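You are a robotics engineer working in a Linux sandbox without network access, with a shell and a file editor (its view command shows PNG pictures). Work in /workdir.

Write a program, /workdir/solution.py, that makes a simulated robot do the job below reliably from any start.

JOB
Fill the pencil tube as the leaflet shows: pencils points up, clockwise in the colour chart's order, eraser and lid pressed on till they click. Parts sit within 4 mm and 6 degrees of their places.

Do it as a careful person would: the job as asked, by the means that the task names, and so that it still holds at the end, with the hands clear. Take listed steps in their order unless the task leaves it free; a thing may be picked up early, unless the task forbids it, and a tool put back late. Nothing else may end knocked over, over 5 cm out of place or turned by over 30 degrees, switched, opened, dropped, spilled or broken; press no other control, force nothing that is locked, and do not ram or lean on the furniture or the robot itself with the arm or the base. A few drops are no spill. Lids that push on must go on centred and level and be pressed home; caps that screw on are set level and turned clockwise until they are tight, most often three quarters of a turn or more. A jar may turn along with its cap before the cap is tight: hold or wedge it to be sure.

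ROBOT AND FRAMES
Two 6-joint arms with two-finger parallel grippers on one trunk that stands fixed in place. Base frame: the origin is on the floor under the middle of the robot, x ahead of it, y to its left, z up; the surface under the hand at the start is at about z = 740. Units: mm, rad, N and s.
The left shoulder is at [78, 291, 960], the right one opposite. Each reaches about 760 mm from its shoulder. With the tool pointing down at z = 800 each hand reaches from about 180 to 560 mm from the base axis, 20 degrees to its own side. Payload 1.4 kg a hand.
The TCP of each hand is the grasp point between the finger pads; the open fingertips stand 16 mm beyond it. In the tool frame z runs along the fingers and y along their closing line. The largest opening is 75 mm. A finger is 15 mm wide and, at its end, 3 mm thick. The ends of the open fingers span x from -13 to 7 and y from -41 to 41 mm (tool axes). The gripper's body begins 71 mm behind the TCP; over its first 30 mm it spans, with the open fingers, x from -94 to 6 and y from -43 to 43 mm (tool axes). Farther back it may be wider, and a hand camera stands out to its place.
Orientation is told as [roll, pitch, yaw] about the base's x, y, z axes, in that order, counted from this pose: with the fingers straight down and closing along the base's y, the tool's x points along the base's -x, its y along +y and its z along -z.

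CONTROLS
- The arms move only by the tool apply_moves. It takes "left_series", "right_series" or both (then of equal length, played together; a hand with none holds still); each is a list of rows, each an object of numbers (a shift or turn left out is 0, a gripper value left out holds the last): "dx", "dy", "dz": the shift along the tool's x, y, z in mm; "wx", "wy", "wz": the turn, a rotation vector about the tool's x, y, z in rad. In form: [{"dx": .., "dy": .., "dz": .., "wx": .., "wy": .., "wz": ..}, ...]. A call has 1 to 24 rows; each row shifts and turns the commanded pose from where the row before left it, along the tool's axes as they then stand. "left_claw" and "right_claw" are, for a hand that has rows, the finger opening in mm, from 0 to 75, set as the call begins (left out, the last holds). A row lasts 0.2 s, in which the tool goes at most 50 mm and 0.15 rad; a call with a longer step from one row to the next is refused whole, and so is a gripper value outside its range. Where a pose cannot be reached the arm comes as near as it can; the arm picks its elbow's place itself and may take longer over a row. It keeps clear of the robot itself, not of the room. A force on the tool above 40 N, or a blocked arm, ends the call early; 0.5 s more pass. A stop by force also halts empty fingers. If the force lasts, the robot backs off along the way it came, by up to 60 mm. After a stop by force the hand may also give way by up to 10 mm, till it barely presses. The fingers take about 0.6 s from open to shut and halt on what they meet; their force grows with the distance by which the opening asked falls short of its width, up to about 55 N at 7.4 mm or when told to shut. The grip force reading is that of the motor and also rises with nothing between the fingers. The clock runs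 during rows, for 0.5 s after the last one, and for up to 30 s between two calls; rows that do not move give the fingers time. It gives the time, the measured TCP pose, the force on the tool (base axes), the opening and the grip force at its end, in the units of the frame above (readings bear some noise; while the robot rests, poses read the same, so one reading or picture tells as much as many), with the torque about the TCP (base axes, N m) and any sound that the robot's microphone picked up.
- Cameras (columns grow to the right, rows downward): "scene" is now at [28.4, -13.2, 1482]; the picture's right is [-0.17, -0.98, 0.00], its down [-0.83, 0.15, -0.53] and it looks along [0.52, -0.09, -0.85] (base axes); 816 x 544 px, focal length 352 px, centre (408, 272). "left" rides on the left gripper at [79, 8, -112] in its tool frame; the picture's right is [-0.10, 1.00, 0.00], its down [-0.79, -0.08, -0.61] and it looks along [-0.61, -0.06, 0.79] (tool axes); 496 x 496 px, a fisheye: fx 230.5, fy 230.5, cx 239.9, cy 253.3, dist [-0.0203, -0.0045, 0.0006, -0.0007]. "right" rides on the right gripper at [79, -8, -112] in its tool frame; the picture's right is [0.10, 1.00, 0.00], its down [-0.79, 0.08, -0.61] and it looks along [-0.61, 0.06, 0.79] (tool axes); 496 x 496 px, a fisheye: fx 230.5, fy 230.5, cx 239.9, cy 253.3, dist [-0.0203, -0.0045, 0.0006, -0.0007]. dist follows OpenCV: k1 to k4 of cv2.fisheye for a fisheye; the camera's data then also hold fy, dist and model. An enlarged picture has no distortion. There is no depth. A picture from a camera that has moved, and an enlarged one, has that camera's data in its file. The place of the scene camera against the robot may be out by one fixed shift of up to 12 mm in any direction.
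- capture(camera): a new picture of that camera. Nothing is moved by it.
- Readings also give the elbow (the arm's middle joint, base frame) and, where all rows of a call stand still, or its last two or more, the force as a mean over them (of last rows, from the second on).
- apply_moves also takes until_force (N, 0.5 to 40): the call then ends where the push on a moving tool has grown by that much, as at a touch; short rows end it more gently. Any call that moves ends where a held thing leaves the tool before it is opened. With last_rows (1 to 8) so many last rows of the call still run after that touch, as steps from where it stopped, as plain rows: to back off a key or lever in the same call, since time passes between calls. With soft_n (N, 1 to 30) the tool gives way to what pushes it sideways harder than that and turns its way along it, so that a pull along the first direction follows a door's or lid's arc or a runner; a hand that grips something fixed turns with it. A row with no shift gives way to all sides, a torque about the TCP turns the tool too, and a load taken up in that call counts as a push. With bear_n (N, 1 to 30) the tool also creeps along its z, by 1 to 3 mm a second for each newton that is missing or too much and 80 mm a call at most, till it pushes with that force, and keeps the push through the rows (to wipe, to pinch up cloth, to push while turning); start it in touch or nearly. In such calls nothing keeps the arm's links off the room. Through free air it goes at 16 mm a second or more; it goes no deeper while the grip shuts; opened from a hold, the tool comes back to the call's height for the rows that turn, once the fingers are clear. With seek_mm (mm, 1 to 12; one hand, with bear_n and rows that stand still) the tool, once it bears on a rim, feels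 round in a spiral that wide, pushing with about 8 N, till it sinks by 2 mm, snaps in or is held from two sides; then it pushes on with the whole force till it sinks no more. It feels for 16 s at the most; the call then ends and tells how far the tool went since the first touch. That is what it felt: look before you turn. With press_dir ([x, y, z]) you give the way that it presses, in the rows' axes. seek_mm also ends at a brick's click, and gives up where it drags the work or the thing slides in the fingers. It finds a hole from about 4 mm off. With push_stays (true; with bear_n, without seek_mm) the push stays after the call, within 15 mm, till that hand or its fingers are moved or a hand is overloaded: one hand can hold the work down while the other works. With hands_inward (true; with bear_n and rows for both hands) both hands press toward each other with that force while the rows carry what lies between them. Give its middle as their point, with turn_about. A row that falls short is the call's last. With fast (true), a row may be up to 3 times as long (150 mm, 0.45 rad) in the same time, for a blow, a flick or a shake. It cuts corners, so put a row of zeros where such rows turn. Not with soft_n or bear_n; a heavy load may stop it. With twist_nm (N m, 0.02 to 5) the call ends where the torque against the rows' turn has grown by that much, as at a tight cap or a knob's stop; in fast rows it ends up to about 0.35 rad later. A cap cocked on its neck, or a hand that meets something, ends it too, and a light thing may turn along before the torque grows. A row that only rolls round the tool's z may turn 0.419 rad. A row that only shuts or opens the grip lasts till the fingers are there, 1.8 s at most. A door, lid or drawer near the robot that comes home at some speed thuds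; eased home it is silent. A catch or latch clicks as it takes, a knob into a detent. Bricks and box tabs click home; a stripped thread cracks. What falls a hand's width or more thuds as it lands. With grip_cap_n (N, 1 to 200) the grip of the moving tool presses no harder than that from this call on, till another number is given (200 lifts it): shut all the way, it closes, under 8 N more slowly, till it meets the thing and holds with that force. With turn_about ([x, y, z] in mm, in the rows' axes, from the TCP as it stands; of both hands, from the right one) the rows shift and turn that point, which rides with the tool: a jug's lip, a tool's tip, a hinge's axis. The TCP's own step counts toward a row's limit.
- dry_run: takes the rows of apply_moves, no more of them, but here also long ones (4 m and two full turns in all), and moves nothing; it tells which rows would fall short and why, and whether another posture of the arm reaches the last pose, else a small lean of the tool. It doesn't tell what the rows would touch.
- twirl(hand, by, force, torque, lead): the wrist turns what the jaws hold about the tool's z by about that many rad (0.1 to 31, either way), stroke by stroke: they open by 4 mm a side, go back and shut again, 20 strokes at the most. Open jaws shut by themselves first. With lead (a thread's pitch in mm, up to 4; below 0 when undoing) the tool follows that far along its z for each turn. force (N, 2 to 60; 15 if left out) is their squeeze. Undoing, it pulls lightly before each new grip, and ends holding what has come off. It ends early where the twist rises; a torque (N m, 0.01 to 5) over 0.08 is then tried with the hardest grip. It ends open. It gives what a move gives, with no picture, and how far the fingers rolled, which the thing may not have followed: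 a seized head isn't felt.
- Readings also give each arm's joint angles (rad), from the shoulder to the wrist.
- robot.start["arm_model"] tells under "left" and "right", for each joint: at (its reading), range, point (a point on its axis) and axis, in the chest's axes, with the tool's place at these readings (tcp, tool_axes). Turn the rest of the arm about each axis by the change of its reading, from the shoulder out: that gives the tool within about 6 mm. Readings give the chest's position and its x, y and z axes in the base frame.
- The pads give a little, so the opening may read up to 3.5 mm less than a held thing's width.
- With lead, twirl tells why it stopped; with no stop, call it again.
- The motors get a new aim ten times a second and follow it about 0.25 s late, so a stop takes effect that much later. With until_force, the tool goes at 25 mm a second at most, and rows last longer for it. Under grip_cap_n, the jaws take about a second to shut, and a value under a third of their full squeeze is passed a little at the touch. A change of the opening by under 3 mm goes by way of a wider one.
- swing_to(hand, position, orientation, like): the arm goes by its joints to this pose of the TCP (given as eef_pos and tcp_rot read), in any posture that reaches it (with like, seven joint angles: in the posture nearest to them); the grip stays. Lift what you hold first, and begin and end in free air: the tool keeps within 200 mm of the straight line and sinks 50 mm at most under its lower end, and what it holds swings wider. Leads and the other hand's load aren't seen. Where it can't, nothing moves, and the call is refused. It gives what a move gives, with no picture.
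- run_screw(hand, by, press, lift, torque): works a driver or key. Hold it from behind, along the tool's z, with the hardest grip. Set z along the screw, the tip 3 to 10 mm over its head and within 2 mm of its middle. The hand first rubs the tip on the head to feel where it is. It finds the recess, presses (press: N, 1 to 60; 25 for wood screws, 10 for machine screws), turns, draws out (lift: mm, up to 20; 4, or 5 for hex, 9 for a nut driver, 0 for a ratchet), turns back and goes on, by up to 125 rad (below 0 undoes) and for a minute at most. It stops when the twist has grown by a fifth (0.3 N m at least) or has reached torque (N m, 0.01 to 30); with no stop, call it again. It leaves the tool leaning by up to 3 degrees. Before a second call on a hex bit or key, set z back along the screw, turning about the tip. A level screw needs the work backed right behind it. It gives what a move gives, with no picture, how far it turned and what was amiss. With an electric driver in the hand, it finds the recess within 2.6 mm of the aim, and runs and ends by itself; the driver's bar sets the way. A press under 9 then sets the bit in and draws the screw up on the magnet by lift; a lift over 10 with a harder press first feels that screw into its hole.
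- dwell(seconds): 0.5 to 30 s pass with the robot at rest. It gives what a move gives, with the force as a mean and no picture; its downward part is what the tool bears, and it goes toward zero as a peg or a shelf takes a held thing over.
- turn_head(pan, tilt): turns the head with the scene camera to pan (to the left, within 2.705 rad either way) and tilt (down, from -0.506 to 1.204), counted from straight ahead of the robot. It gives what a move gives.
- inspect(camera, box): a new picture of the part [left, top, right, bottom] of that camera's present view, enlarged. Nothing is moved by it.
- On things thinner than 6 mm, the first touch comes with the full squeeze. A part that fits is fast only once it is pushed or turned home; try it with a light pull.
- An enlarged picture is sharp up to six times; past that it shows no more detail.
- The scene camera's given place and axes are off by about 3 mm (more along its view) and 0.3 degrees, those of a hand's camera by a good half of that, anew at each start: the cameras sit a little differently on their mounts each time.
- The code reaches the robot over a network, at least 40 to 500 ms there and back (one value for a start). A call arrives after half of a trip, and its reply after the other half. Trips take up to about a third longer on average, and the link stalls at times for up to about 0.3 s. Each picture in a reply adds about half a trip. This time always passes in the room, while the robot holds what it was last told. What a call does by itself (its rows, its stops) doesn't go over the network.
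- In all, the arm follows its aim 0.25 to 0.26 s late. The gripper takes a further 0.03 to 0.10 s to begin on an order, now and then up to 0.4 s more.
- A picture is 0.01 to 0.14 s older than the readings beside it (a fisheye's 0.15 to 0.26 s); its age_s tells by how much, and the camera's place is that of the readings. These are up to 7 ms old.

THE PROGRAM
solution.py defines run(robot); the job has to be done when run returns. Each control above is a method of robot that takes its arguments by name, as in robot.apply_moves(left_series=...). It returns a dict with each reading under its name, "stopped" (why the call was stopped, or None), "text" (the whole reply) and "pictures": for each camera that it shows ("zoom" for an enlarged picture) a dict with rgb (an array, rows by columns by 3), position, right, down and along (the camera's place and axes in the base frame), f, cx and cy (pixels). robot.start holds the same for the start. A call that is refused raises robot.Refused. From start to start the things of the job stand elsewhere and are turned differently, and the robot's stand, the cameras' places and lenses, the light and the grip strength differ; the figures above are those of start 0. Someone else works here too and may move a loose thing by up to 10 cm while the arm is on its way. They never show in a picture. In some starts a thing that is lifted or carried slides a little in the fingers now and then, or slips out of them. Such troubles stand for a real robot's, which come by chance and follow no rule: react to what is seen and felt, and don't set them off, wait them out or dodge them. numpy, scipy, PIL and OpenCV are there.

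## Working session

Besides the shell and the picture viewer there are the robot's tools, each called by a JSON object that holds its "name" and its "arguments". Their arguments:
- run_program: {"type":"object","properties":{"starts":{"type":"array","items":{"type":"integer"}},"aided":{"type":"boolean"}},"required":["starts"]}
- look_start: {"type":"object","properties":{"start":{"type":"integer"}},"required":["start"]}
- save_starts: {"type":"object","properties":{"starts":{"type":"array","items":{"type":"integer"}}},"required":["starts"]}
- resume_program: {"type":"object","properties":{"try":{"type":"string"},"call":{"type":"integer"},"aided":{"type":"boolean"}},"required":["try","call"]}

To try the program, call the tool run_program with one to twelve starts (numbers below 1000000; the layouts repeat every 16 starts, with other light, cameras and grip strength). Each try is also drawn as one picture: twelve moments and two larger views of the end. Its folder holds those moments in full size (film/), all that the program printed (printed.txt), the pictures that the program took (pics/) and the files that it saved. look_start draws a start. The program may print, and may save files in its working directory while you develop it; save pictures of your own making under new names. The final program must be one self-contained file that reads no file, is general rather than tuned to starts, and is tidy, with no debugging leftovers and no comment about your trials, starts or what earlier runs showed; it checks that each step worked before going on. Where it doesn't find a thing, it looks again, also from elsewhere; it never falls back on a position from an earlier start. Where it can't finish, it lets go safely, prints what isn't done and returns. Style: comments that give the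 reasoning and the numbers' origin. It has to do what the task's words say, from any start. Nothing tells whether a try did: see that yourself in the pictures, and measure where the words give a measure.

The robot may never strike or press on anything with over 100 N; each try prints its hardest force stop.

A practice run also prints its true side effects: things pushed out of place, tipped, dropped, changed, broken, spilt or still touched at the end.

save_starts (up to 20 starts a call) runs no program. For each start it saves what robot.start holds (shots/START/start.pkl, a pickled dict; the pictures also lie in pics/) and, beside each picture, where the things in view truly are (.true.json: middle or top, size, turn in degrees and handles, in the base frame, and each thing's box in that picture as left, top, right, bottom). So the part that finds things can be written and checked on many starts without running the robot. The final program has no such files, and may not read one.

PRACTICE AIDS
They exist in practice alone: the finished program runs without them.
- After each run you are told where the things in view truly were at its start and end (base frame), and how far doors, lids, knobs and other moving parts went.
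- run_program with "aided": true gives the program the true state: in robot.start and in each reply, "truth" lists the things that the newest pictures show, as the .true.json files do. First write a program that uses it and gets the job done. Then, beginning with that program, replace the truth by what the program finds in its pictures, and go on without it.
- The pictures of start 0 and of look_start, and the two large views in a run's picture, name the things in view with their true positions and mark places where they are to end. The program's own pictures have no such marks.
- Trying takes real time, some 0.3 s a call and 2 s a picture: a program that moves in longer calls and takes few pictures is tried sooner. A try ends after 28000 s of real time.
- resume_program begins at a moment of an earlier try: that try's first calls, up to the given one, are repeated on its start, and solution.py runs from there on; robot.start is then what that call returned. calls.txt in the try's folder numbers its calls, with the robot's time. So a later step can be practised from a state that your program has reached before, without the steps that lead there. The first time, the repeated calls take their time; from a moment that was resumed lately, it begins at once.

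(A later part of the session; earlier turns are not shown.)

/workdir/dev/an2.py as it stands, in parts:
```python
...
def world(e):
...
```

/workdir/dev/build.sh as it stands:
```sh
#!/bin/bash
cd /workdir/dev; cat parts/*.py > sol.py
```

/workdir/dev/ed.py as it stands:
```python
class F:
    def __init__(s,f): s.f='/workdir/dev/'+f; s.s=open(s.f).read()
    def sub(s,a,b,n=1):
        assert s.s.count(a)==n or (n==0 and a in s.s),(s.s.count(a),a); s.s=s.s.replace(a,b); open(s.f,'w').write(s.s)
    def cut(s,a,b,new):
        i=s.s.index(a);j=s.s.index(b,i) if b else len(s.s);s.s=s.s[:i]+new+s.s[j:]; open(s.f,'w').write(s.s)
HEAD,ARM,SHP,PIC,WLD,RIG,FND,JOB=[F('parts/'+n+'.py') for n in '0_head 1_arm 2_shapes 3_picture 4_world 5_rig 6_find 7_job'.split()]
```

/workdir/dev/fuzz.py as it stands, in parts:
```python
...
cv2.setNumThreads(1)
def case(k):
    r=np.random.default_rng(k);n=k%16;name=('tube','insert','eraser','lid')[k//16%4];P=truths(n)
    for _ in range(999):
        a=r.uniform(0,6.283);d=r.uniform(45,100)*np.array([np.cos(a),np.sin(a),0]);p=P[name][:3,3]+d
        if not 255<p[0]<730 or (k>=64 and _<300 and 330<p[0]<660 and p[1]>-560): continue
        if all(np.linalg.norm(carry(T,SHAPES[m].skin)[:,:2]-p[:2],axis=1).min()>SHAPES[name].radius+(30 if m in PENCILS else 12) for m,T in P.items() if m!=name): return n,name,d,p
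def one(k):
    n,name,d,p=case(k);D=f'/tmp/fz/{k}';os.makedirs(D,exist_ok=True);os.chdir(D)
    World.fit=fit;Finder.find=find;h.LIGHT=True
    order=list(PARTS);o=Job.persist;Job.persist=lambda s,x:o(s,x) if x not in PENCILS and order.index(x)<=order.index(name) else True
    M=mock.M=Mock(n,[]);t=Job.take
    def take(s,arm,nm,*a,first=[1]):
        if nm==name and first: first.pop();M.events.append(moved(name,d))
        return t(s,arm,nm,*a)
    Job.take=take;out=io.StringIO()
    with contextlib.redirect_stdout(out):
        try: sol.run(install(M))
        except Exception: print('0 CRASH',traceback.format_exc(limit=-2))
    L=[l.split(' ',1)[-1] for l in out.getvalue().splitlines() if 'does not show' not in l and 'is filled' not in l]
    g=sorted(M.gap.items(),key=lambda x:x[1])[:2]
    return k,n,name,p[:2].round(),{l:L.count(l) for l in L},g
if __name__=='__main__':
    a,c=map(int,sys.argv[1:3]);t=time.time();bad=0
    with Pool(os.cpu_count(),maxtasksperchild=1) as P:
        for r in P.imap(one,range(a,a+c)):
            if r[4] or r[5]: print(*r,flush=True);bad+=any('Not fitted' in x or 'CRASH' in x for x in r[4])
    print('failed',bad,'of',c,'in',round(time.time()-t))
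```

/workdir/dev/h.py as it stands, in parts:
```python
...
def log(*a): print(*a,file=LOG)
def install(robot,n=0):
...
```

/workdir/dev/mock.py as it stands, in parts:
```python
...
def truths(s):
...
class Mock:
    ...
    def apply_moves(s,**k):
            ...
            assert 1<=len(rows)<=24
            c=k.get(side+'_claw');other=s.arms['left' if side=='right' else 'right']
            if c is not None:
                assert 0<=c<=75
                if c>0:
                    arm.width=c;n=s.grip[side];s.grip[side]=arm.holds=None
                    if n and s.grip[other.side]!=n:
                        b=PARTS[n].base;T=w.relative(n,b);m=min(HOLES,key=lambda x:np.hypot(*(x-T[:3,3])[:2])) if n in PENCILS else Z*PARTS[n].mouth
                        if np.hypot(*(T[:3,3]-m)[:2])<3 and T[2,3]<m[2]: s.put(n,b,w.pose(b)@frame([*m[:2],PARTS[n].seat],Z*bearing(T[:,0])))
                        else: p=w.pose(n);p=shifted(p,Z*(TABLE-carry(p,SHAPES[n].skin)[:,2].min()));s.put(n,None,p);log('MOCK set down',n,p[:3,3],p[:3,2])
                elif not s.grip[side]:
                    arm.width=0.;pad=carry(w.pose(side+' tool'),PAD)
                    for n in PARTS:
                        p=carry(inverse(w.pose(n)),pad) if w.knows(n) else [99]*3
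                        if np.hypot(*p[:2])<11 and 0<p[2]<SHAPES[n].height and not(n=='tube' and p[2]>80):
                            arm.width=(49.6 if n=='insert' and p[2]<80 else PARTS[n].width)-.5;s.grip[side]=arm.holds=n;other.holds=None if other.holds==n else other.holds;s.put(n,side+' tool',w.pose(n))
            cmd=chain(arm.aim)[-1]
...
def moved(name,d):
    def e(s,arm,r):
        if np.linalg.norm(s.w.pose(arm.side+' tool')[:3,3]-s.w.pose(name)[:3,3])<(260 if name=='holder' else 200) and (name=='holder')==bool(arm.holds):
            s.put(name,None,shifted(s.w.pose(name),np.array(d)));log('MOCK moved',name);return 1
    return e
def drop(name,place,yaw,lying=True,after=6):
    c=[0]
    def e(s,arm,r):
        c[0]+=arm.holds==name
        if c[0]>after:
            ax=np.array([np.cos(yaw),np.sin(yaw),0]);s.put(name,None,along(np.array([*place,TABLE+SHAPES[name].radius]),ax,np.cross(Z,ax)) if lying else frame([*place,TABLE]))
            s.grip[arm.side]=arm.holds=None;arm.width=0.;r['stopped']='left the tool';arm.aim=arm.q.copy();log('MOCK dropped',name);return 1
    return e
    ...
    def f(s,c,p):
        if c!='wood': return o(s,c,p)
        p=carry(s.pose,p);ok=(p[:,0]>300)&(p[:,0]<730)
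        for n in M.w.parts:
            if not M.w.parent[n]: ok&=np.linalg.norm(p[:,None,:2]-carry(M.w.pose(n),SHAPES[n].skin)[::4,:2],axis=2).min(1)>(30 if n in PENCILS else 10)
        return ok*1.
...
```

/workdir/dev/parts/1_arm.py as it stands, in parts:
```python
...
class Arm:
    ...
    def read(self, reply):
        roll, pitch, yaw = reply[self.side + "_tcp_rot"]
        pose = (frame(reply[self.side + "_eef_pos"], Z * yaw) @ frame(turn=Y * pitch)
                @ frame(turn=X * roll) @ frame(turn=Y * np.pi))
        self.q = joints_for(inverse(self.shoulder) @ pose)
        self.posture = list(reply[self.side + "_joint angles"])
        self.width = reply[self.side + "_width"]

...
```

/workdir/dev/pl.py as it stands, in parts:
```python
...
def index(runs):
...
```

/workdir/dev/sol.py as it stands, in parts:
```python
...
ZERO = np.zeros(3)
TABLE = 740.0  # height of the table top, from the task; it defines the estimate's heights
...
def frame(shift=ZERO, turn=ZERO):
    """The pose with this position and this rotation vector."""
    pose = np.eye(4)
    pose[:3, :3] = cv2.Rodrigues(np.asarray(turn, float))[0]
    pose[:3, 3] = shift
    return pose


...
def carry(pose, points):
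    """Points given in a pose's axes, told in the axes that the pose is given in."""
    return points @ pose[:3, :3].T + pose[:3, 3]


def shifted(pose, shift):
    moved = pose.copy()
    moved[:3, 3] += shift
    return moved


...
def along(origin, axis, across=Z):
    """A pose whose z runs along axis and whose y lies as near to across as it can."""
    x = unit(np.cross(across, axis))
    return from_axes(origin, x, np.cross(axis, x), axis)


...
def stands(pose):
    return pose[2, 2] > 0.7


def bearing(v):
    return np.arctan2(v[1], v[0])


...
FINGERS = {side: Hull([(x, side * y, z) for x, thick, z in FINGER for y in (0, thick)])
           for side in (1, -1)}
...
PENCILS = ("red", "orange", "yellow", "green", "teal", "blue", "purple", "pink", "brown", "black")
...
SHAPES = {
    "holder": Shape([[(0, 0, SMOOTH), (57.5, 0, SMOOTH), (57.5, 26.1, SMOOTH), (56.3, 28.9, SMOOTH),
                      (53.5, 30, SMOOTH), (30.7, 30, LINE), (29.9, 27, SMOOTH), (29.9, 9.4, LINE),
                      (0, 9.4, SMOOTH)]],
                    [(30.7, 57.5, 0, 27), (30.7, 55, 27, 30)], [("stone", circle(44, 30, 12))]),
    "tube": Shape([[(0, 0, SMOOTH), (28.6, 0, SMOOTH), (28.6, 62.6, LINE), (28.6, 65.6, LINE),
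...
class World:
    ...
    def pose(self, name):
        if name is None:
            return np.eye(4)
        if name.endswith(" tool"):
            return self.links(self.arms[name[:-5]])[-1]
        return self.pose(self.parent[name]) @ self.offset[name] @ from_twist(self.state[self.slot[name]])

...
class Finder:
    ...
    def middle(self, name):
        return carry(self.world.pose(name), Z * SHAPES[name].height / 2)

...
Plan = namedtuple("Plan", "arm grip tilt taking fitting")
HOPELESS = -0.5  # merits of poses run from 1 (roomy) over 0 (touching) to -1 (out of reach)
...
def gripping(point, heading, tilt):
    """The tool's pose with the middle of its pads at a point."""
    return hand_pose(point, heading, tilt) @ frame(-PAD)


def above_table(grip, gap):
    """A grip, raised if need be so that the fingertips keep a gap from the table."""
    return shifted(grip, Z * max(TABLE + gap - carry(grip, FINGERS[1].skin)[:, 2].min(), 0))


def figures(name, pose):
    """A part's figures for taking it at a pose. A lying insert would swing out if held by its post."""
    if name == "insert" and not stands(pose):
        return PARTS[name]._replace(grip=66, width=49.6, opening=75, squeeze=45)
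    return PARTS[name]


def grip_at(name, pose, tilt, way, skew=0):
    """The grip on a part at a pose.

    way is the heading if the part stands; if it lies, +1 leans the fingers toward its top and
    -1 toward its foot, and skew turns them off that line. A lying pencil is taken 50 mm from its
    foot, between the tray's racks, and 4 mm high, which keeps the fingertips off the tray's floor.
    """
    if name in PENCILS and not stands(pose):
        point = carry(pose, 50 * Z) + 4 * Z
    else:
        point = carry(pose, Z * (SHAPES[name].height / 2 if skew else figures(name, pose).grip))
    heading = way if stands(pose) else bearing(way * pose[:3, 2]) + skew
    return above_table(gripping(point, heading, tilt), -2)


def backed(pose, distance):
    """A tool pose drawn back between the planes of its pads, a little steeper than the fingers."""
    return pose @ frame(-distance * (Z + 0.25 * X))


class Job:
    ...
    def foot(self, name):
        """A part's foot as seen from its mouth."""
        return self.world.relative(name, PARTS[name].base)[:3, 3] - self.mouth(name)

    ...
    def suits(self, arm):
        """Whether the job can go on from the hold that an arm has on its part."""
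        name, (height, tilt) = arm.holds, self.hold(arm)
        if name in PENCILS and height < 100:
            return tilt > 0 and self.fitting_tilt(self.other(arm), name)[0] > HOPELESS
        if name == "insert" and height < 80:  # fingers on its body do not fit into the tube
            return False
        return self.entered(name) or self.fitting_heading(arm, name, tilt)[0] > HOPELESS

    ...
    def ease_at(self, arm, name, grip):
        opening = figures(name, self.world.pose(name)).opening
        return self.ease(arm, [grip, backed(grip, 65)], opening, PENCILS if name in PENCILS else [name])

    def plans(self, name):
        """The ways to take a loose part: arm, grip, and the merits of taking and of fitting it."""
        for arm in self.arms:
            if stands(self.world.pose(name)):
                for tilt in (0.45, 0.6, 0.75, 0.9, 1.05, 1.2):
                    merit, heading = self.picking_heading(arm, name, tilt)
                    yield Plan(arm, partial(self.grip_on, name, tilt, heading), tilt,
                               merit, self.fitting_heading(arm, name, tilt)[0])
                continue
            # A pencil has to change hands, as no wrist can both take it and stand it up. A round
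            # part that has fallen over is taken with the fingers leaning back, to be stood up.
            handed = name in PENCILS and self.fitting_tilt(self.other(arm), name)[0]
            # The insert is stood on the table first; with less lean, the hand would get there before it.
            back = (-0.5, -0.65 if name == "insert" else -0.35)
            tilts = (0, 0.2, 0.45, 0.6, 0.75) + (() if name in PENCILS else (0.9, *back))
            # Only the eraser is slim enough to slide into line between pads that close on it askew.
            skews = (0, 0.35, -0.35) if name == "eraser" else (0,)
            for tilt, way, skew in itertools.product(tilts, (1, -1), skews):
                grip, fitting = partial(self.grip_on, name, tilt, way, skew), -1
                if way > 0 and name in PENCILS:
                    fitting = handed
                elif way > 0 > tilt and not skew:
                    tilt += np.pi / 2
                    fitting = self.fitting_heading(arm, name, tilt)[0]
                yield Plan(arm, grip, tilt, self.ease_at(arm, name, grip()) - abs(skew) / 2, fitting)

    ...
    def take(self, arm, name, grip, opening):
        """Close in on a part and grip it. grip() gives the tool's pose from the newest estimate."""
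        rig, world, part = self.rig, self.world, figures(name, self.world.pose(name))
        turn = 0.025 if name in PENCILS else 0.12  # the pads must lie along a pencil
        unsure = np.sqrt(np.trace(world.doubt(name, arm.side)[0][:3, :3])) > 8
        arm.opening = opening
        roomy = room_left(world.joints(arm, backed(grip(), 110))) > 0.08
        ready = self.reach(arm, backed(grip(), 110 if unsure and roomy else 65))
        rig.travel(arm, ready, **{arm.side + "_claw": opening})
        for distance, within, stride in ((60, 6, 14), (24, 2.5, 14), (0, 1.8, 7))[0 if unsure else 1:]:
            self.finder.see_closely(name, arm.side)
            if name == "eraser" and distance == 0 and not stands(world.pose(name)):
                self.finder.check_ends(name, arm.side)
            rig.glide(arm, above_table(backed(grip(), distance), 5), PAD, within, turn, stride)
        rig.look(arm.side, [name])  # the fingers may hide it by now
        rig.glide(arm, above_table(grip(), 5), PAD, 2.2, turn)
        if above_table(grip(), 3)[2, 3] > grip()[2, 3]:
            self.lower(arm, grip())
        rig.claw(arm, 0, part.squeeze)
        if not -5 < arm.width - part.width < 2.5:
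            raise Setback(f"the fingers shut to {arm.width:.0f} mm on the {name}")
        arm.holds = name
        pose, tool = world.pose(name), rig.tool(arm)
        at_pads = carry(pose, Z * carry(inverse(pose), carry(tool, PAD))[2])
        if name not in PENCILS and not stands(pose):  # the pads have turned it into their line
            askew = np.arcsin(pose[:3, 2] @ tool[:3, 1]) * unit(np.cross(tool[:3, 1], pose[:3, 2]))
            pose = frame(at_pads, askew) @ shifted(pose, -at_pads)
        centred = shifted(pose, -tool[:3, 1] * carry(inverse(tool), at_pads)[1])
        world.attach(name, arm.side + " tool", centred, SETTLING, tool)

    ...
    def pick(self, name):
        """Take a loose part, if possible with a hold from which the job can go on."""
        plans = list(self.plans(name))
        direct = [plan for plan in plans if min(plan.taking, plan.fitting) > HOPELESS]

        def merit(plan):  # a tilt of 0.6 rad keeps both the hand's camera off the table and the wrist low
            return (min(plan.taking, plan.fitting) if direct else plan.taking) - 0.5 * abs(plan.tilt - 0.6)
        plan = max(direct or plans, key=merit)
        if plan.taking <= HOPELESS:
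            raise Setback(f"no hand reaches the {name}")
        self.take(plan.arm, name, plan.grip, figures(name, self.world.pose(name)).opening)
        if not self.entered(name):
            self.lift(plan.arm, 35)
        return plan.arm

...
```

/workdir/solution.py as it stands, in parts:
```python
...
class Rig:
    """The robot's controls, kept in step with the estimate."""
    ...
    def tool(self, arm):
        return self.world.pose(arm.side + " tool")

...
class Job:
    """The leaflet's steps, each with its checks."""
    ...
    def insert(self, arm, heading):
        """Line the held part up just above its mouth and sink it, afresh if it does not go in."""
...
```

```bash
cd /workdir/dev; python3 - <<'E'
s=open('mock.py').read()
s=s.replace("if np.hypot(*(T[:3,3]-m)[:2])<3 and T[2,3]<m[2]:","if np.hypot(*(T[:3,3]-m)[:2])<(3 if n in PENCILS else 15) and T[2,3]<m[2]:")
open('mock.py','w').write(s)
s=open('fuzz.py').read()
i,j=s.index('def case'),s.index('def one')
s=s[:i]+'''def case(k):
    r=np.random.default_rng(k);n=k%16;name=('tube','insert','eraser','lid','red')[k%5];P=truths(n);S=SHAPES[name]
    for _ in range(9999):
        a,yaw=r.uniform(0,6.283,2);c=P[name] if r.random()<.6 else P['holder'];c=carry(c,Z*S.height/2)
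        p=c+r.uniform(20,130)*np.array([np.cos(a),np.sin(a),0]);ax=np.array([np.cos(yaw),np.sin(yaw),0]);f=p-ax*S.height/2
        sk=carry(along(f,ax,np.cross(Z,ax)),S.skin)[::3,:2]
        if not 260<p[0]<720 or sk[:,0].max()>740: continue
        if all(np.linalg.norm(carry(T,SHAPES[m].skin)[::2,None,:2]-sk,axis=2).min()>(18 if m in PENCILS else 5) and np.linalg.norm(sk-T[:2,3],axis=1).min()>SHAPES[m].radius for m,T in P.items() if m!=name): return n,name,(f[:2],yaw),p
'''+s[j:]
s=s.replace("moved(name,d)","drop(name,*d)").replace("if x not in PENCILS and order","if (x not in PENCILS or x==name) and order").replace("p[:2].round(),","p[:2].round(),round(np.degrees(d[1])),").replace("{l:L.count(l) for l in L}","{l[:45]:L.count(l) for l in L}").replace("if r[4] or r[5]:","if len(r[4])>1 or (r[5] and r[5][0][1]<-6):")
open('fuzz2.py','w').write(s)
E
timeout 575 python3 fuzz2.py 0 80
```

```text
Traceback (most recent call last):
  File "/workdir/dev/fuzz2.py", line 35, in <module>
    if len(r[4])>1 or (r[5] and r[5][0][1]<-6): print(*r,flush=True);bad+=any('Not fitted' in x or 'CRASH' in x for x in r[4])
       ~~~^^^^^^
TypeError: object of type 'int' has no len()
```

```bash
cd /workdir/dev; sed -i 's/p\[:2\].round(),round(np.degrees(d\[1\])),/(p[:2].round().tolist(),round(np.degrees(d[1]))),/' fuzz2.py; timeout 575 python3 fuzz2.py 0 80
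```

```text
5 5 tube ([623.0, -199.0], 291) {'tube: the tube has slid in the fingers': 1, 'tube: no hand reaches the tube': 9, 'Not fitted: tube, insert, eraser, red, orange': 1} []
6 6 insert ([591.0, -400.0], 124) {'insert: the insert has slid in the fingers': 1, 'insert: no hand reaches the insert': 9, 'Not fitted: insert, eraser, red, orange, yell': 1} []
9 9 red ([648.0, 48.0], 194) {'red: no hand reaches the red': 10, 'Not fitted: red, orange, yellow, green, teal,': 1} [(99, -3)]
13 13 lid ([625.0, -429.0], 355) {'lid: the right arm was stopped: left the tool': 1, 'lid: the lid does not go home on the tube': 1} [(179, -179), (178, -177)]
17 1 eraser ([649.0, -549.0], 58) {'eraser: the eraser has slid in the fingers': 1, 'eraser: no hand reaches the eraser': 9, 'Not fitted: eraser, red, orange, yellow, gree': 1} []
18 2 lid ([399.0, -471.0], 258) {'lid: the right arm was stopped: left the tool': 1} [(125, -26), (75, -2)]
27 11 eraser ([585.0, -215.0], 113) {'eraser: the eraser has slid in the fingers': 1, 'eraser: no hand reaches the eraser': 9, 'Not fitted: eraser, red, orange, yellow, gree': 1} []
29 13 red ([714.0, -139.0], 86) {'red: the right arm was stopped: left the tool': 1, 'red: no hand reaches the red': 9, 'Not fitted: red, orange, yellow, green, teal,': 1} []
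```

```bash
cd /tmp/fz; ls -t */log.txt | head -8 | while read f; do echo $f $(date -r $f +%T) $(tail -1 $f | cut -c1-100); done; for k in 30 31 32 33 34 35; do echo $k $(date -r $k/log.txt +%T) $(tail -1 $k/log.txt | cut -c1-100); done; cd /workdir/runs; for d in $(ls -d */ ); do n=$(wc -l < $d/calls.txt 2>/dev/null); [ "${n:-0}" -gt 500 ] && echo "$d $n $(grep -c . $d/printed.txt) $(grep -h 'left the tool\|slid\|not seen in\|does not show' $d/printed.txt | cut -c1-50 | head -3 | tr '\n' '|')"; done
```

```text
31/log.txt 14:56:15 123 LOOK right f361 insert:q0.80/54 d3.0 | [ 250.85967175 -372.91519738 293.17838828] lean [930 337
29/log.txt 14:56:08 217 PRINT Not fitted: red, orange, yellow, green, teal, blue, purple, pink, brown, black, lid
30/log.txt 14:56:06 89 LOOK right f460 tube:q0.80/147 d0.3 | [ 390.82861936 -327.73552863 337.08043021] lean [-729 -448
28/log.txt 14:56:01 226 PRINT The pencil tube is filled and closed.
26/log.txt 14:55:56 178 PRINT The pencil tube is filled and closed.
27/log.txt 14:55:49 172 PRINT Not fitted: eraser, red, orange, yellow, green, teal, blue, purple, pink, brown, black, li
24/log.txt 14:55:37 293 PRINT The pencil tube is filled and closed.
25/log.txt 14:55:19 110 PRINT The pencil tube is filled and closed.
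30 14:56:06 89 LOOK right f460 tube:q0.80/147 d0.3 | [ 390.82861936 -327.73552863 337.08043021] lean [-729 -448
31 14:56:15 123 LOOK right f361 insert:q0.80/54 d3.0 | [ 250.85967175 -372.91519738 293.17838828] lean [930 337
32 14:24:25 161 PRINT The pencil tube is filled and closed.
33 14:24:26 160 PRINT The pencil tube is filled and closed.
34 14:24:33 170 PRINT The pencil tube is filled and closed.
35 14:24:35 159 PRINT The pencil tube is filled and closed.
019_start12/ 1623 13 410 red: the red is not seen in the hand|419 red: the red is not seen in the hand|428 red: the red is not seen in the hand|
019_start13/ 515 7 485 yellow: the right camera does not show the yel|494 yellow: the right camera does not show the yel|
019_start7/ 1095 5 32 tube: the right camera does not show the tube w|
020_start11/ 926 2 29 tube: the right camera does not show the tube w|
020_start14/ 1266 18 
020_start17/ 888 1 
020_start25/ 861 9 
020_start29/ 929 1 
023_start35/ 950 2 35 tube: the right camera does not show the tube w|
023_start37/ 967 10 
023_start38/ 928 1 
023_start39/ 1006 2 
023_start41/ 1654 10 895 pink: the right arm was stopped: stopped in ro|
023_start42/ 1008 3 
023_start44/ 1054 1 
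023_start46/ 934 1 
023_start47/ 954 2 65 tube: the tube has slid in the fingers|
023_start48/ 912 1 
023_start49/ 1252 10 32 tube: the right camera does not show the tube w|1205 lid: the lid is not seen in the hand|1216 lid: the lid is not seen in the hand|
023_start52/ 1276 11 
032_start80/ 505 9 
033_start83/ 514 11 247 eraser: the right camera does not show the era|257 eraser: the right camera does not show the era|278 eraser: the right camera does not show the era|
033_start84/ 509 10 133 tube: the right camera does not show the tube |149 tube: the right camera does not show the tube |171 tube: the right camera does not show the tube |
034_start100/ 970 1 
034_start101/ 983 2 insert: the right arm was stopped: stopped in row |
034_start102/ 946 1 
034_start104/ 1032 1 
034_start106/ 1022 1 
034_start107/ 983 1 
034_start137/ 1211 1 
034_start92/ 976 1 
034_start93/ 1008 1 
034_start95/ 986 1 
034_start99/ 977 2 bash: 024_start32//calls.txt: No such file or directory
bash: 024_start33//calls.txt: No such file or directory
bash: 024_start36//calls.txt: No such file or directory
bash: 024_start40//calls.txt: No such file or directory
bash: 024_start43//calls.txt: No such file or directory
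bash: 024_start45//calls.txt: No such file or directory
bash: 024_start50//calls.txt: No such file or directory
bash: 024_start51//calls.txt: No such file or directory
bash: 024_start53//calls.txt: No such file or directory
bash: 024_start55//calls.txt: No such file or directory
bash: 024_start57//calls.txt: No such file or directory
bash: 024_start60//calls.txt: No such file or directory
bash: 025_start45//calls.txt: No such file or directory
bash: 025_start53//calls.txt: No such file or directory
bash: 025_start54//calls.txt: No such file or directory
bash: 025_start56//calls.txt: No such file or directory
bash: 025_start57//calls.txt: No such file or directory
bash: 025_start58//calls.txt: No such file or directory
bash: 025_start59//calls.txt: No such file or directory
bash: 025_start61//calls.txt: No such file or directory
bash: 025_start62//calls.txt: No such file or directory
bash: 025_start63//calls.txt: No such file or directory
bash: 025_start64//calls.txt: No such file or directory
bash: 025_start73//calls.txt: No such file or directory
bash: 026_start105//calls.txt: No such file or directory
bash: 026_start65//calls.txt: No such file or directory
bash: 026_start66//calls.txt: No such file or directory
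bash: 026_start67//calls.txt: No such file or directory
bash: 026_start68//calls.txt: No such file or directory
bash: 026_start69//calls.txt: No such file or directory
bash: 026_start70//calls.txt: No such file or directory
bash: 026_start71//calls.txt: No such file or directory
bash: 026_start72//calls.txt: No such file or directory
bash: 026_start74//calls.txt: No such file or directory
bash: 026_start75//calls.txt: No such file or directory
bash: 026_start89//calls.txt: No such file or directory
bash: 027_start76//calls.txt: No such file or directory
bash: 027_start77//calls.txt: No such file or directory
bash: 027_start78//calls.txt: No such file or directory
bash: 027_start79//calls.txt: No such file or directory
bash: 028_start121//calls.txt: No such file or directory
bash: 028_start80//calls.txt: No such file or directory
bash: 028_start81//calls.txt: No such file or directory
bash: 028_start82//calls.txt: No such file or directory
bash: 028_start83//calls.txt: No such file or directory
bash: 028_start84//calls.txt: No such file or directory
bash: 028_start85//calls.txt: No such file or directory
bash: 028_start86//calls.txt: No such file or directory
bash: 028_start87//calls.txt: No such file or directory
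bash: 028_start88//calls.txt: No such file or directory
bash: 028_start90//calls.txt: No such file or directory
bash: 028_start91//calls.txt: No such file or directory
bash: 029_start86//calls.txt: No such file or directory
bash: 029_start91//calls.txt: No such file or directory
bash: 030_start80//calls.txt: No such file or directory
bash: 030_start82//calls.txt: No such file or directory
bash: 030_start84//calls.txt: No such file or directory
bash: 030_start86//calls.txt: No such file or directory
bash: 030_start90//calls.txt: No such file or directory
bash: 030_start91//calls.txt: No such file or directory
```

```bash
cd /workdir/dev; cat > e10.py <<'E'
from ed import *
JOB.cut('def above_table(grip, gap):','def figures','''def above_table(grip, gap, opening=0):
    """A grip, raised if need be so that the fingertips keep a gap from the table."""
    fingers = np.vstack([hull.skin + Y * side * opening / 2 for side, hull in FINGERS.items()])
    return shifted(grip, Z * max(TABLE + gap - carry(grip, fingers)[:, 2].min(), 0))


''')
JOB.cut('def grip_at(','def backed','''def grip_at(name, pose, tilt, way, skew=0, roll=0):
    """The grip on a part at a pose.

    way is the heading if the part stands; if it lies, +1 leans the fingers toward its top and
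    -1 toward its foot. skew turns them off that line and roll about it; such grips are at the
    part's middle. Otherwise a lying pencil is taken 50 mm from its foot, between the tray's
    racks, and 4 mm high, which keeps the fingertips off the tray's floor.
    """
    part = figures(name, pose)
    if skew or roll:
        point = carry(pose, Z * SHAPES[name].height / 2)
    elif name in PENCILS and not stands(pose):
        point = carry(pose, 50 * Z) + 4 * Z
    else:
        point = carry(pose, Z * part.grip)
    heading = way if stands(pose) else bearing(way * pose[:3, 2]) + skew
    return above_table(frame(point, pose[:3, 2] * roll) @ gripping(ZERO, heading, tilt), -2, part.opening)


''')
JOB.sub('''        if name in PENCILS and height < 100:
            return tilt > 0 and self''','''        if name in PENCILS and height < 100:  # held at its middle, it leaves the other hand no room
            return height < 75 and tilt > 0 and self''')
JOB.sub('def plans(self, name):','def plans(self, name, rolls=(0,)):')
JOB.sub('''            for tilt, way, skew in itertools.product(tilts, (1, -1), skews):
                grip, fitting = partial(self.grip_on, name, tilt, way, skew), -1
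''','''            for tilt, way, skew, roll in itertools.product(tilts, (1, -1), skews, rolls):
                grip, fitting = partial(self.grip_on, name, tilt, way, skew, roll), -1
                taking = self.ease_at(arm, name, grip()) - (abs(skew) + abs(roll)) / 2
''')
JOB.sub("elif way > 0 > tilt and not skew:","elif way > 0 > tilt and not (skew or roll):")
JOB.sub("yield Plan(arm, grip, tilt, self.ease_at(arm, name, grip()) - abs(skew) / 2, fitting)","yield Plan(arm, grip, tilt, taking, fitting)")
JOB.sub("above_table(backed(grip(), distance), 5)","above_table(backed(grip(), distance), 5, opening)")
JOB.sub("above_table(grip(), 5)","above_table(grip(), 5, opening)")
JOB.sub("above_table(grip(), 3)","above_table(grip(), 3, opening)")
JOB.sub('''        plans = list(self.plans(name))
''','''        plans = list(self.plans(name))
        if all(plan.taking <= HOPELESS for plan in plans):
            # Rolled about a lying part, a hand reaches 80 mm farther before the table stops a finger.
            plans = list(self.plans(name, (0.18, -0.18, 0.35, -0.35)))
''')
E
python3 e10.py; ./build.sh; python3 undef.py sol.py | grep -v "^unused \."; sed -i 's/a,c=map(int,sys.argv\[1:3\])/K=list(map(int,sys.argv[1:]));c=len(K)/; s/range(a,a+c)/K/' fuzz2.py; timeout 300 python3 fuzz2.py 5 6 9 17 27 29; cat pulltest.py
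```

```text
unused globals {'run', 'FINGER', 'SHAFT'}
unused methods []
unread attrs set()
long []
29 13 red ([714.0, -139.0], 86) {'red: the right arm was stopped: left the tool': 1, 'red: no hand reaches the red': 9, 'Not fitted: red, orange, yellow, green, teal,': 1} []
failed 1 of 6 in 175
import sys
sys.path.insert(0,'/workdir/dev')
import h
from h import *
def run(robot,pencils=(),drops=False,deaf=True):
    t0=time.time();spy=install(robot);rng=np.random.default_rng(int(robot.start['left_eef_pos'][0]*10))
    todo={'eraser','insert',('tube','lid','none')[rng.integers(3)]} if drops else set()
    o=Job.persist;Job.persist=lambda s,k:o(s,k) if k in pencils or k not in PENCILS else True
    play=Rig.play
    def p(s,arm,aims,*a,**k):
        if arm.holds in todo and len(aims)>5:
            todo.discard(arm.holds);n=int(rng.integers(1,max(2,len(aims)*.4)));log('DROP',arm.holds,n,len(aims))
            play(s,arm,aims[:n],0);play(s,arm,aims[n:n+3],2,**{arm.side+'_claw':75});log('dropped at',s.tool(arm)[:3,3]);play(s,arm,aims[n+3:n+6],2)
            return 'test drop'
        return play(s,arm,aims,*a,**k)
    Rig.play=p
    if deaf: Rig.listen=lambda s,r:r
    press=Rig.press
    def pr(s,arm,point,force):
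        rel=lambda:s.world.relative(arm.holds,PARTS[arm.holds].base)[:3,3];a=rel();press(s,arm,point,force)
        log(spy.n,'PRESS',arm.holds,force,a,'>',rel(),'F',arm.force,'w',arm.width,{k:v for k,v in spy.last.items() if 'reach' in k or 'stop' in k})
    Rig.press=pr
    hf=Job.holds_fast
    def f(s,arm):
        L=Job.lower;n=arm.holds;b=PARTS[n].base;z=s.world.pose(b)[2,3]
        def lo(s,arm,pose): log(spy.n,'PULLED',n,'rise %.1f gap %.1f'%(s.world.pose(b)[2,3]-z,s.world.relative(n,b)[2,3]-PARTS[n].seat));L(s,arm,pose)
        Job.lower=lo
        try: r=hf(s,arm)
        finally: Job.lower=L
        log(spy.n,'VERDICT',n,r,s.foot(n));return r
    Job.holds_fast=f
    try: sol.run(spy)
    except Exception: log(traceback.format_exc(limit=-3));print('CRASH')
    log('wall',time.time()-t0,h.SPY.wall,'cpu',time.process_time())
```

```bash
cd /workdir/dev; cat > rolltest.py <<'E'
import sys
sys.path.insert(0,'/workdir/dev')
import h
from h import *
def run(robot):
    t0=time.time();spy=install(robot);rng=np.random.default_rng(int(robot.start['left_eef_pos'][0]*10)+1)
    todo={'eraser','red',('tube','insert')[rng.integers(2)]};force=set(todo)
    o=Job.persist;Job.persist=lambda s,k:(o(s,k) or k=='eraser') if k in('tube','insert','eraser','red') else True
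    play=Rig.play
    def p(s,arm,aims,*a,**k):
        if arm.holds in todo and len(aims)>5 and (arm.holds!='red' or s.tool(arm)[2,3]>940):
            todo.discard(arm.holds);n=int(rng.integers(1,max(2,len(aims)*.4)));log('DROP',arm.holds,n,len(aims))
            play(s,arm,aims[:n],0);play(s,arm,aims[n:n+3],2,**{arm.side+'_claw':75});log('dropped at',s.tool(arm)[:3,3]);play(s,arm,aims[n+3:n+6],2)
            return 'test drop'
        return play(s,arm,aims,*a,**k)
    Rig.play=p
    plans=Job.plans
    def pl(s,name,rolls=(0,)):
        if len(rolls)>1: log('TRUE FALLBACK',name)
        elif name in force and name not in todo and not stands(s.world.pose(name)):
            r=.18 if name=='red' else .35;P=list(plans(s,name,(r,-r)));force.discard(name)
            if max(x.taking for x in P)>HOPELESS: log('ROLLED',name,r);return P
        return plans(s,name,rolls)
    Job.plans=pl
    try: sol.run(spy)
    except Exception: log(traceback.format_exc(limit=-3));print('CRASH')
    log('wall',time.time()-t0,h.SPY.wall,'cpu',time.process_time())
E
cp rolltest.py ../solution.py; df -h /workdir | tail -1
```

```text
/dev/vda        252G  9.6G   72G  12% /
```

{"name": "run_program", "arguments": {"starts": [94,82,90,100], "aided": true}}

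```text
start 94: the program ran to its end; ended at 795 s after 527 calls; force stops 0; side effects: none; picture: runs/035_start94/film.png
truly, at the start (base frame, mm): round stone holder middle [557.0, -150.0, 755.0], turned -83.0 degrees; short card tube middle [320.0, -299.0, 784.0], turned 123.0 degrees; ten-hole insert middle [600.0, -533.0, 796.0], turned 19.0 degrees; red drawing pencil middle [520.0, 101.0, 761.0], turned -90.0 degrees; orange drawing pencil middle [520.0, 5.0, 761.0], turned -90.0 degrees; yellow drawing pencil middle [520.0, 173.0, 761.0], turned -90.0 degrees; green drawing pencil middle [520.0, 53.0, 761.0], turned -90.0 degrees; teal drawing pencil middle [520.0, -43.0, 761.0], turned -90.0 degrees; blue drawing pencil middle [520.0, 125.0, 761.0], turned -90.0 degrees; purple drawing pencil middle [520.0, 29.0, 761.0], turned -90.0 degrees; pink drawing pencil middle [520.0, 149.0, 761.0], turned -90.0 degrees; brown drawing pencil middle [520.0, -19.0, 761.0], turned -90.0 degrees; black drawing pencil middle [520.0, 77.0, 761.0], turned -90.0 degrees; round cap eraser middle [400.0, -125.0, 752.0], turned -104.0 degrees; tall clear lid middle [456.0, -390.0, 807.0], turned -99.0 degrees; pencil tray middle [520.0, 65.0, 750.0], turned -90.0 degrees
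truly, at the end (base frame, mm): round stone holder middle [557.0, -150.0, 755.0], turned -83.0 degrees; short card tube middle [558.0, -149.0, 794.0], turned 171.0 degrees; ten-hole insert middle [557.0, -150.0, 810.0], turned -41.0 degrees; red drawing pencil middle [539.0, -147.0, 844.0], turned -170.0 degrees; orange drawing pencil middle [520.0, 4.0, 761.0], turned -90.0 degrees; yellow drawing pencil middle [519.0, 172.0, 761.0], turned -90.0 degrees; green drawing pencil middle [519.0, 51.0, 761.0], turned -90.0 degrees; teal drawing pencil middle [520.0, -44.0, 761.0], turned -90.0 degrees; blue drawing pencil middle [520.0, 124.0, 761.0], turned -90.0 degrees; purple drawing pencil middle [520.0, 28.0, 761.0], turned -90.0 degrees; pink drawing pencil middle [520.0, 148.0, 761.0], turned -90.0 degrees; brown drawing pencil middle [520.0, -20.0, 761.0], turned -90.0 degrees; black drawing pencil middle [520.0, 76.0, 761.0], turned -90.0 degrees; round cap eraser middle [557.0, -150.0, 870.0], turned -17.0 degrees; tall clear lid middle [456.0, -390.0, 807.0], turned -99.0 degrees; teal t-shirt middle [524.0, -720.0, 775.0]
29 tube: the right camera does not show the tube where it was
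109 insert: the right arm was stopped: test drop
276 eraser: the right arm was stopped: test drop
401 red: the right arm was stopped: test drop
527 The pencil tube is filled and closed.

start 82: the program ran to its end; ended at 728 s after 420 calls; force stops 0; side effects: none; picture: runs/035_start82/film.png
truly, at the start (base frame, mm): round stone holder middle [459.0, -99.0, 755.0], turned 98.0 degrees; short card tube middle [550.0, -284.0, 790.0], turned 104.0 degrees; ten-hole insert middle [378.0, -262.0, 796.0], turned 13.0 degrees; red drawing pencil middle [520.0, 151.0, 761.0], turned -90.0 degrees; orange drawing pencil middle [520.0, 55.0, 761.0], turned -90.0 degrees; yellow drawing pencil middle [520.0, 223.0, 761.0], turned -90.0 degrees; green drawing pencil middle [520.0, 103.0, 761.0], turned -90.0 degrees; teal drawing pencil middle [520.0, 7.0, 761.0], turned -90.0 degrees; blue drawing pencil middle [520.0, 175.0, 761.0], turned -90.0 degrees; purple drawing pencil middle [520.0, 79.0, 761.0], turned -90.0 degrees; pink drawing pencil middle [520.0, 199.0, 761.0], turned -90.0 degrees; brown drawing pencil middle [520.0, 31.0, 761.0], turned -90.0 degrees; black drawing pencil middle [520.0, 127.0, 761.0], turned -90.0 degrees; round cap eraser middle [649.0, -183.0, 752.0], turned 30.0 degrees; tall clear lid middle [422.0, -488.0, 801.0], turned -89.0 degrees; pencil tray middle [520.0, 115.0, 750.0], turned -90.0 degrees
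truly, at the end (base frame, mm): round stone holder middle [459.0, -99.0, 755.0], turned 98.0 degrees; short card tube middle [459.0, -99.0, 794.0], turned 125.0 degrees; ten-hole insert middle [459.0, -99.0, 810.0], turned 73.0 degrees; red drawing pencil middle [440.0, -99.0, 844.0], turned -98.0 degrees; orange drawing pencil middle [519.0, 55.0, 761.0], turned -90.0 degrees; yellow drawing pencil middle [519.0, 223.0, 761.0], turned -90.0 degrees; green drawing pencil middle [519.0, 103.0, 761.0], turned -90.0 degrees; teal drawing pencil middle [519.0, 7.0, 761.0], turned -90.0 degrees; blue drawing pencil middle [519.0, 175.0, 761.0], turned -90.0 degrees; purple drawing pencil middle [519.0, 79.0, 761.0], turned -90.0 degrees; pink drawing pencil middle [519.0, 199.0, 761.0], turned -90.0 degrees; brown drawing pencil middle [519.0, 31.0, 761.0], turned -90.0 degrees; black drawing pencil middle [519.0, 127.0, 761.0], turned -90.0 degrees; round cap eraser middle [459.0, -99.0, 870.0], turned 91.0 degrees; tall clear lid middle [422.0, -488.0, 801.0], turned -89.0 degrees; teal t-shirt middle [524.0, -670.0, 775.0]
78 insert: the right arm was stopped: test drop
157 eraser: the right arm was stopped: test drop
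177 eraser: the right camera does not show the eraser where it was
295 red: the right arm was stopped: test drop
420 The pencil tube is filled and closed.

start 90: the program ran to its end; ended at 635 s after 417 calls; force stops 0; side effects: none; picture: runs/035_start90/film.png
truly, at the start (base frame, mm): round stone holder middle [525.0, -152.0, 755.0], turned -86.0 degrees; short card tube middle [384.0, -123.0, 784.0], turned -180.0 degrees; ten-hole insert middle [525.0, -390.0, 802.0], turned -107.0 degrees; red drawing pencil middle [528.0, 99.0, 761.0], turned -90.0 degrees; orange drawing pencil middle [528.0, 3.0, 761.0], turned -90.0 degrees; yellow drawing pencil middle [528.0, 171.0, 761.0], turned -90.0 degrees; green drawing pencil middle [528.0, 51.0, 761.0], turned -90.0 degrees; teal drawing pencil middle [528.0, -45.0, 761.0], turned -90.0 degrees; blue drawing pencil middle [528.0, 123.0, 761.0], turned -90.0 degrees; purple drawing pencil middle [528.0, 27.0, 761.0], turned -90.0 degrees; pink drawing pencil middle [528.0, 147.0, 761.0], turned -90.0 degrees; brown drawing pencil middle [528.0, -21.0, 761.0], turned -90.0 degrees; black drawing pencil middle [528.0, 75.0, 761.0], turned -90.0 degrees; round cap eraser middle [440.0, -369.0, 758.0], turned -158.0 degrees; tall clear lid middle [645.0, -165.0, 801.0], turned 12.0 degrees; tube tray middle [514.0, -348.0, 747.0], turned -94.0 degrees
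truly, at the end (base frame, mm): round stone holder middle [525.0, -152.0, 755.0], turned -86.0 degrees; short card tube middle [525.0, -152.0, 794.0], turned -164.0 degrees; ten-hole insert middle [525.0, -152.0, 810.0], turned -134.0 degrees; red drawing pencil middle [507.0, -155.0, 844.0], turned -50.0 degrees; orange drawing pencil middle [528.0, 3.0, 761.0], turned -90.0 degrees; yellow drawing pencil middle [528.0, 171.0, 761.0], turned -90.0 degrees; green drawing pencil middle [528.0, 51.0, 761.0], turned -90.0 degrees; teal drawing pencil middle [528.0, -45.0, 761.0], turned -90.0 degrees; blue drawing pencil middle [528.0, 123.0, 761.0], turned -90.0 degrees; purple drawing pencil middle [528.0, 27.0, 761.0], turned -90.0 degrees; pink drawing pencil middle [528.0, 147.0, 761.0], turned -90.0 degrees; brown drawing pencil middle [528.0, -21.0, 761.0], turned -90.0 degrees; black drawing pencil middle [528.0, 75.0, 761.0], turned -90.0 degrees; round cap eraser middle [525.0, -152.0, 870.0], turned -101.0 degrees; tall clear lid middle [645.0, -165.0, 801.0], turned 12.0 degrees; teal t-shirt middle [524.0, -720.0, 775.0]
82 insert: the right arm was stopped: test drop
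192 eraser: the right arm was stopped: test drop
214 eraser: the right camera does not show the eraser where it was
293 red: the right arm was stopped: test drop
417 The pencil tube is filled and closed.

start 100: the program ran to its end; ended at 907 s after 506 calls; force stops 0; side effects: none; picture: runs/035_start100/film.png
truly, at the start (base frame, mm): round stone holder middle [515.0, -50.0, 755.0], turned -90.0 degrees; short card tube middle [551.0, -214.0, 790.0], turned 44.0 degrees; ten-hole insert middle [484.0, -303.0, 802.0], turned -153.0 degrees; red drawing pencil middle [526.0, 197.0, 761.0], turned -94.0 degrees; orange drawing pencil middle [519.0, 101.0, 761.0], turned -94.0 degrees; yellow drawing pencil middle [531.0, 268.0, 761.0], turned -94.0 degrees; green drawing pencil middle [523.0, 149.0, 761.0], turned -94.0 degrees; teal drawing pencil middle [516.0, 53.0, 761.0], turned -94.0 degrees; blue drawing pencil middle [528.0, 220.0, 761.0], turned -94.0 degrees; purple drawing pencil middle [521.0, 125.0, 761.0], turned -94.0 degrees; pink drawing pencil middle [529.0, 244.0, 761.0], turned -94.0 degrees; brown drawing pencil middle [518.0, 77.0, 761.0], turned -94.0 degrees; black drawing pencil middle [524.0, 173.0, 761.0], turned -94.0 degrees; round cap eraser middle [419.0, -77.0, 752.0], turned 163.0 degrees; tall clear lid middle [652.0, -217.0, 801.0], turned -168.0 degrees; tube tray middle [506.0, -238.0, 747.0], turned -92.0 degrees
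truly, at the end (base frame, mm): round stone holder middle [515.0, -50.0, 755.0], turned -90.0 degrees; short card tube middle [515.0, -51.0, 794.0], turned 88.0 degrees; ten-hole insert middle [515.0, -51.0, 810.0], turned -9.0 degrees; red drawing pencil middle [498.0, -48.0, 844.0], turned 87.0 degrees; orange drawing pencil middle [519.0, 101.0, 761.0], turned -94.0 degrees; yellow drawing pencil middle [531.0, 268.0, 761.0], turned -94.0 degrees; green drawing pencil middle [523.0, 148.0, 761.0], turned -94.0 degrees; teal drawing pencil middle [516.0, 53.0, 761.0], turned -94.0 degrees; blue drawing pencil middle [528.0, 220.0, 761.0], turned -94.0 degrees; purple drawing pencil middle [521.0, 125.0, 761.0], turned -94.0 degrees; pink drawing pencil middle [529.0, 244.0, 761.0], turned -94.0 degrees; brown drawing pencil middle [518.0, 77.0, 761.0], turned -94.0 degrees; black drawing pencil middle [524.0, 172.0, 761.0], turned -94.0 degrees; round cap eraser middle [515.0, -51.0, 870.0], turned -64.0 degrees; tall clear lid middle [652.0, -217.0, 801.0], turned -168.0 degrees; teal t-shirt middle [524.0, -620.0, 775.0]
83 insert: the right arm was stopped: test drop
226 eraser: the right arm was stopped: test drop
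239 eraser: the right camera does not show the eraser where it was
263 eraser: the eraser does not lie as it seemed to
381 red: the right arm was stopped: test drop
506 The pencil tube is filled and closed.
```

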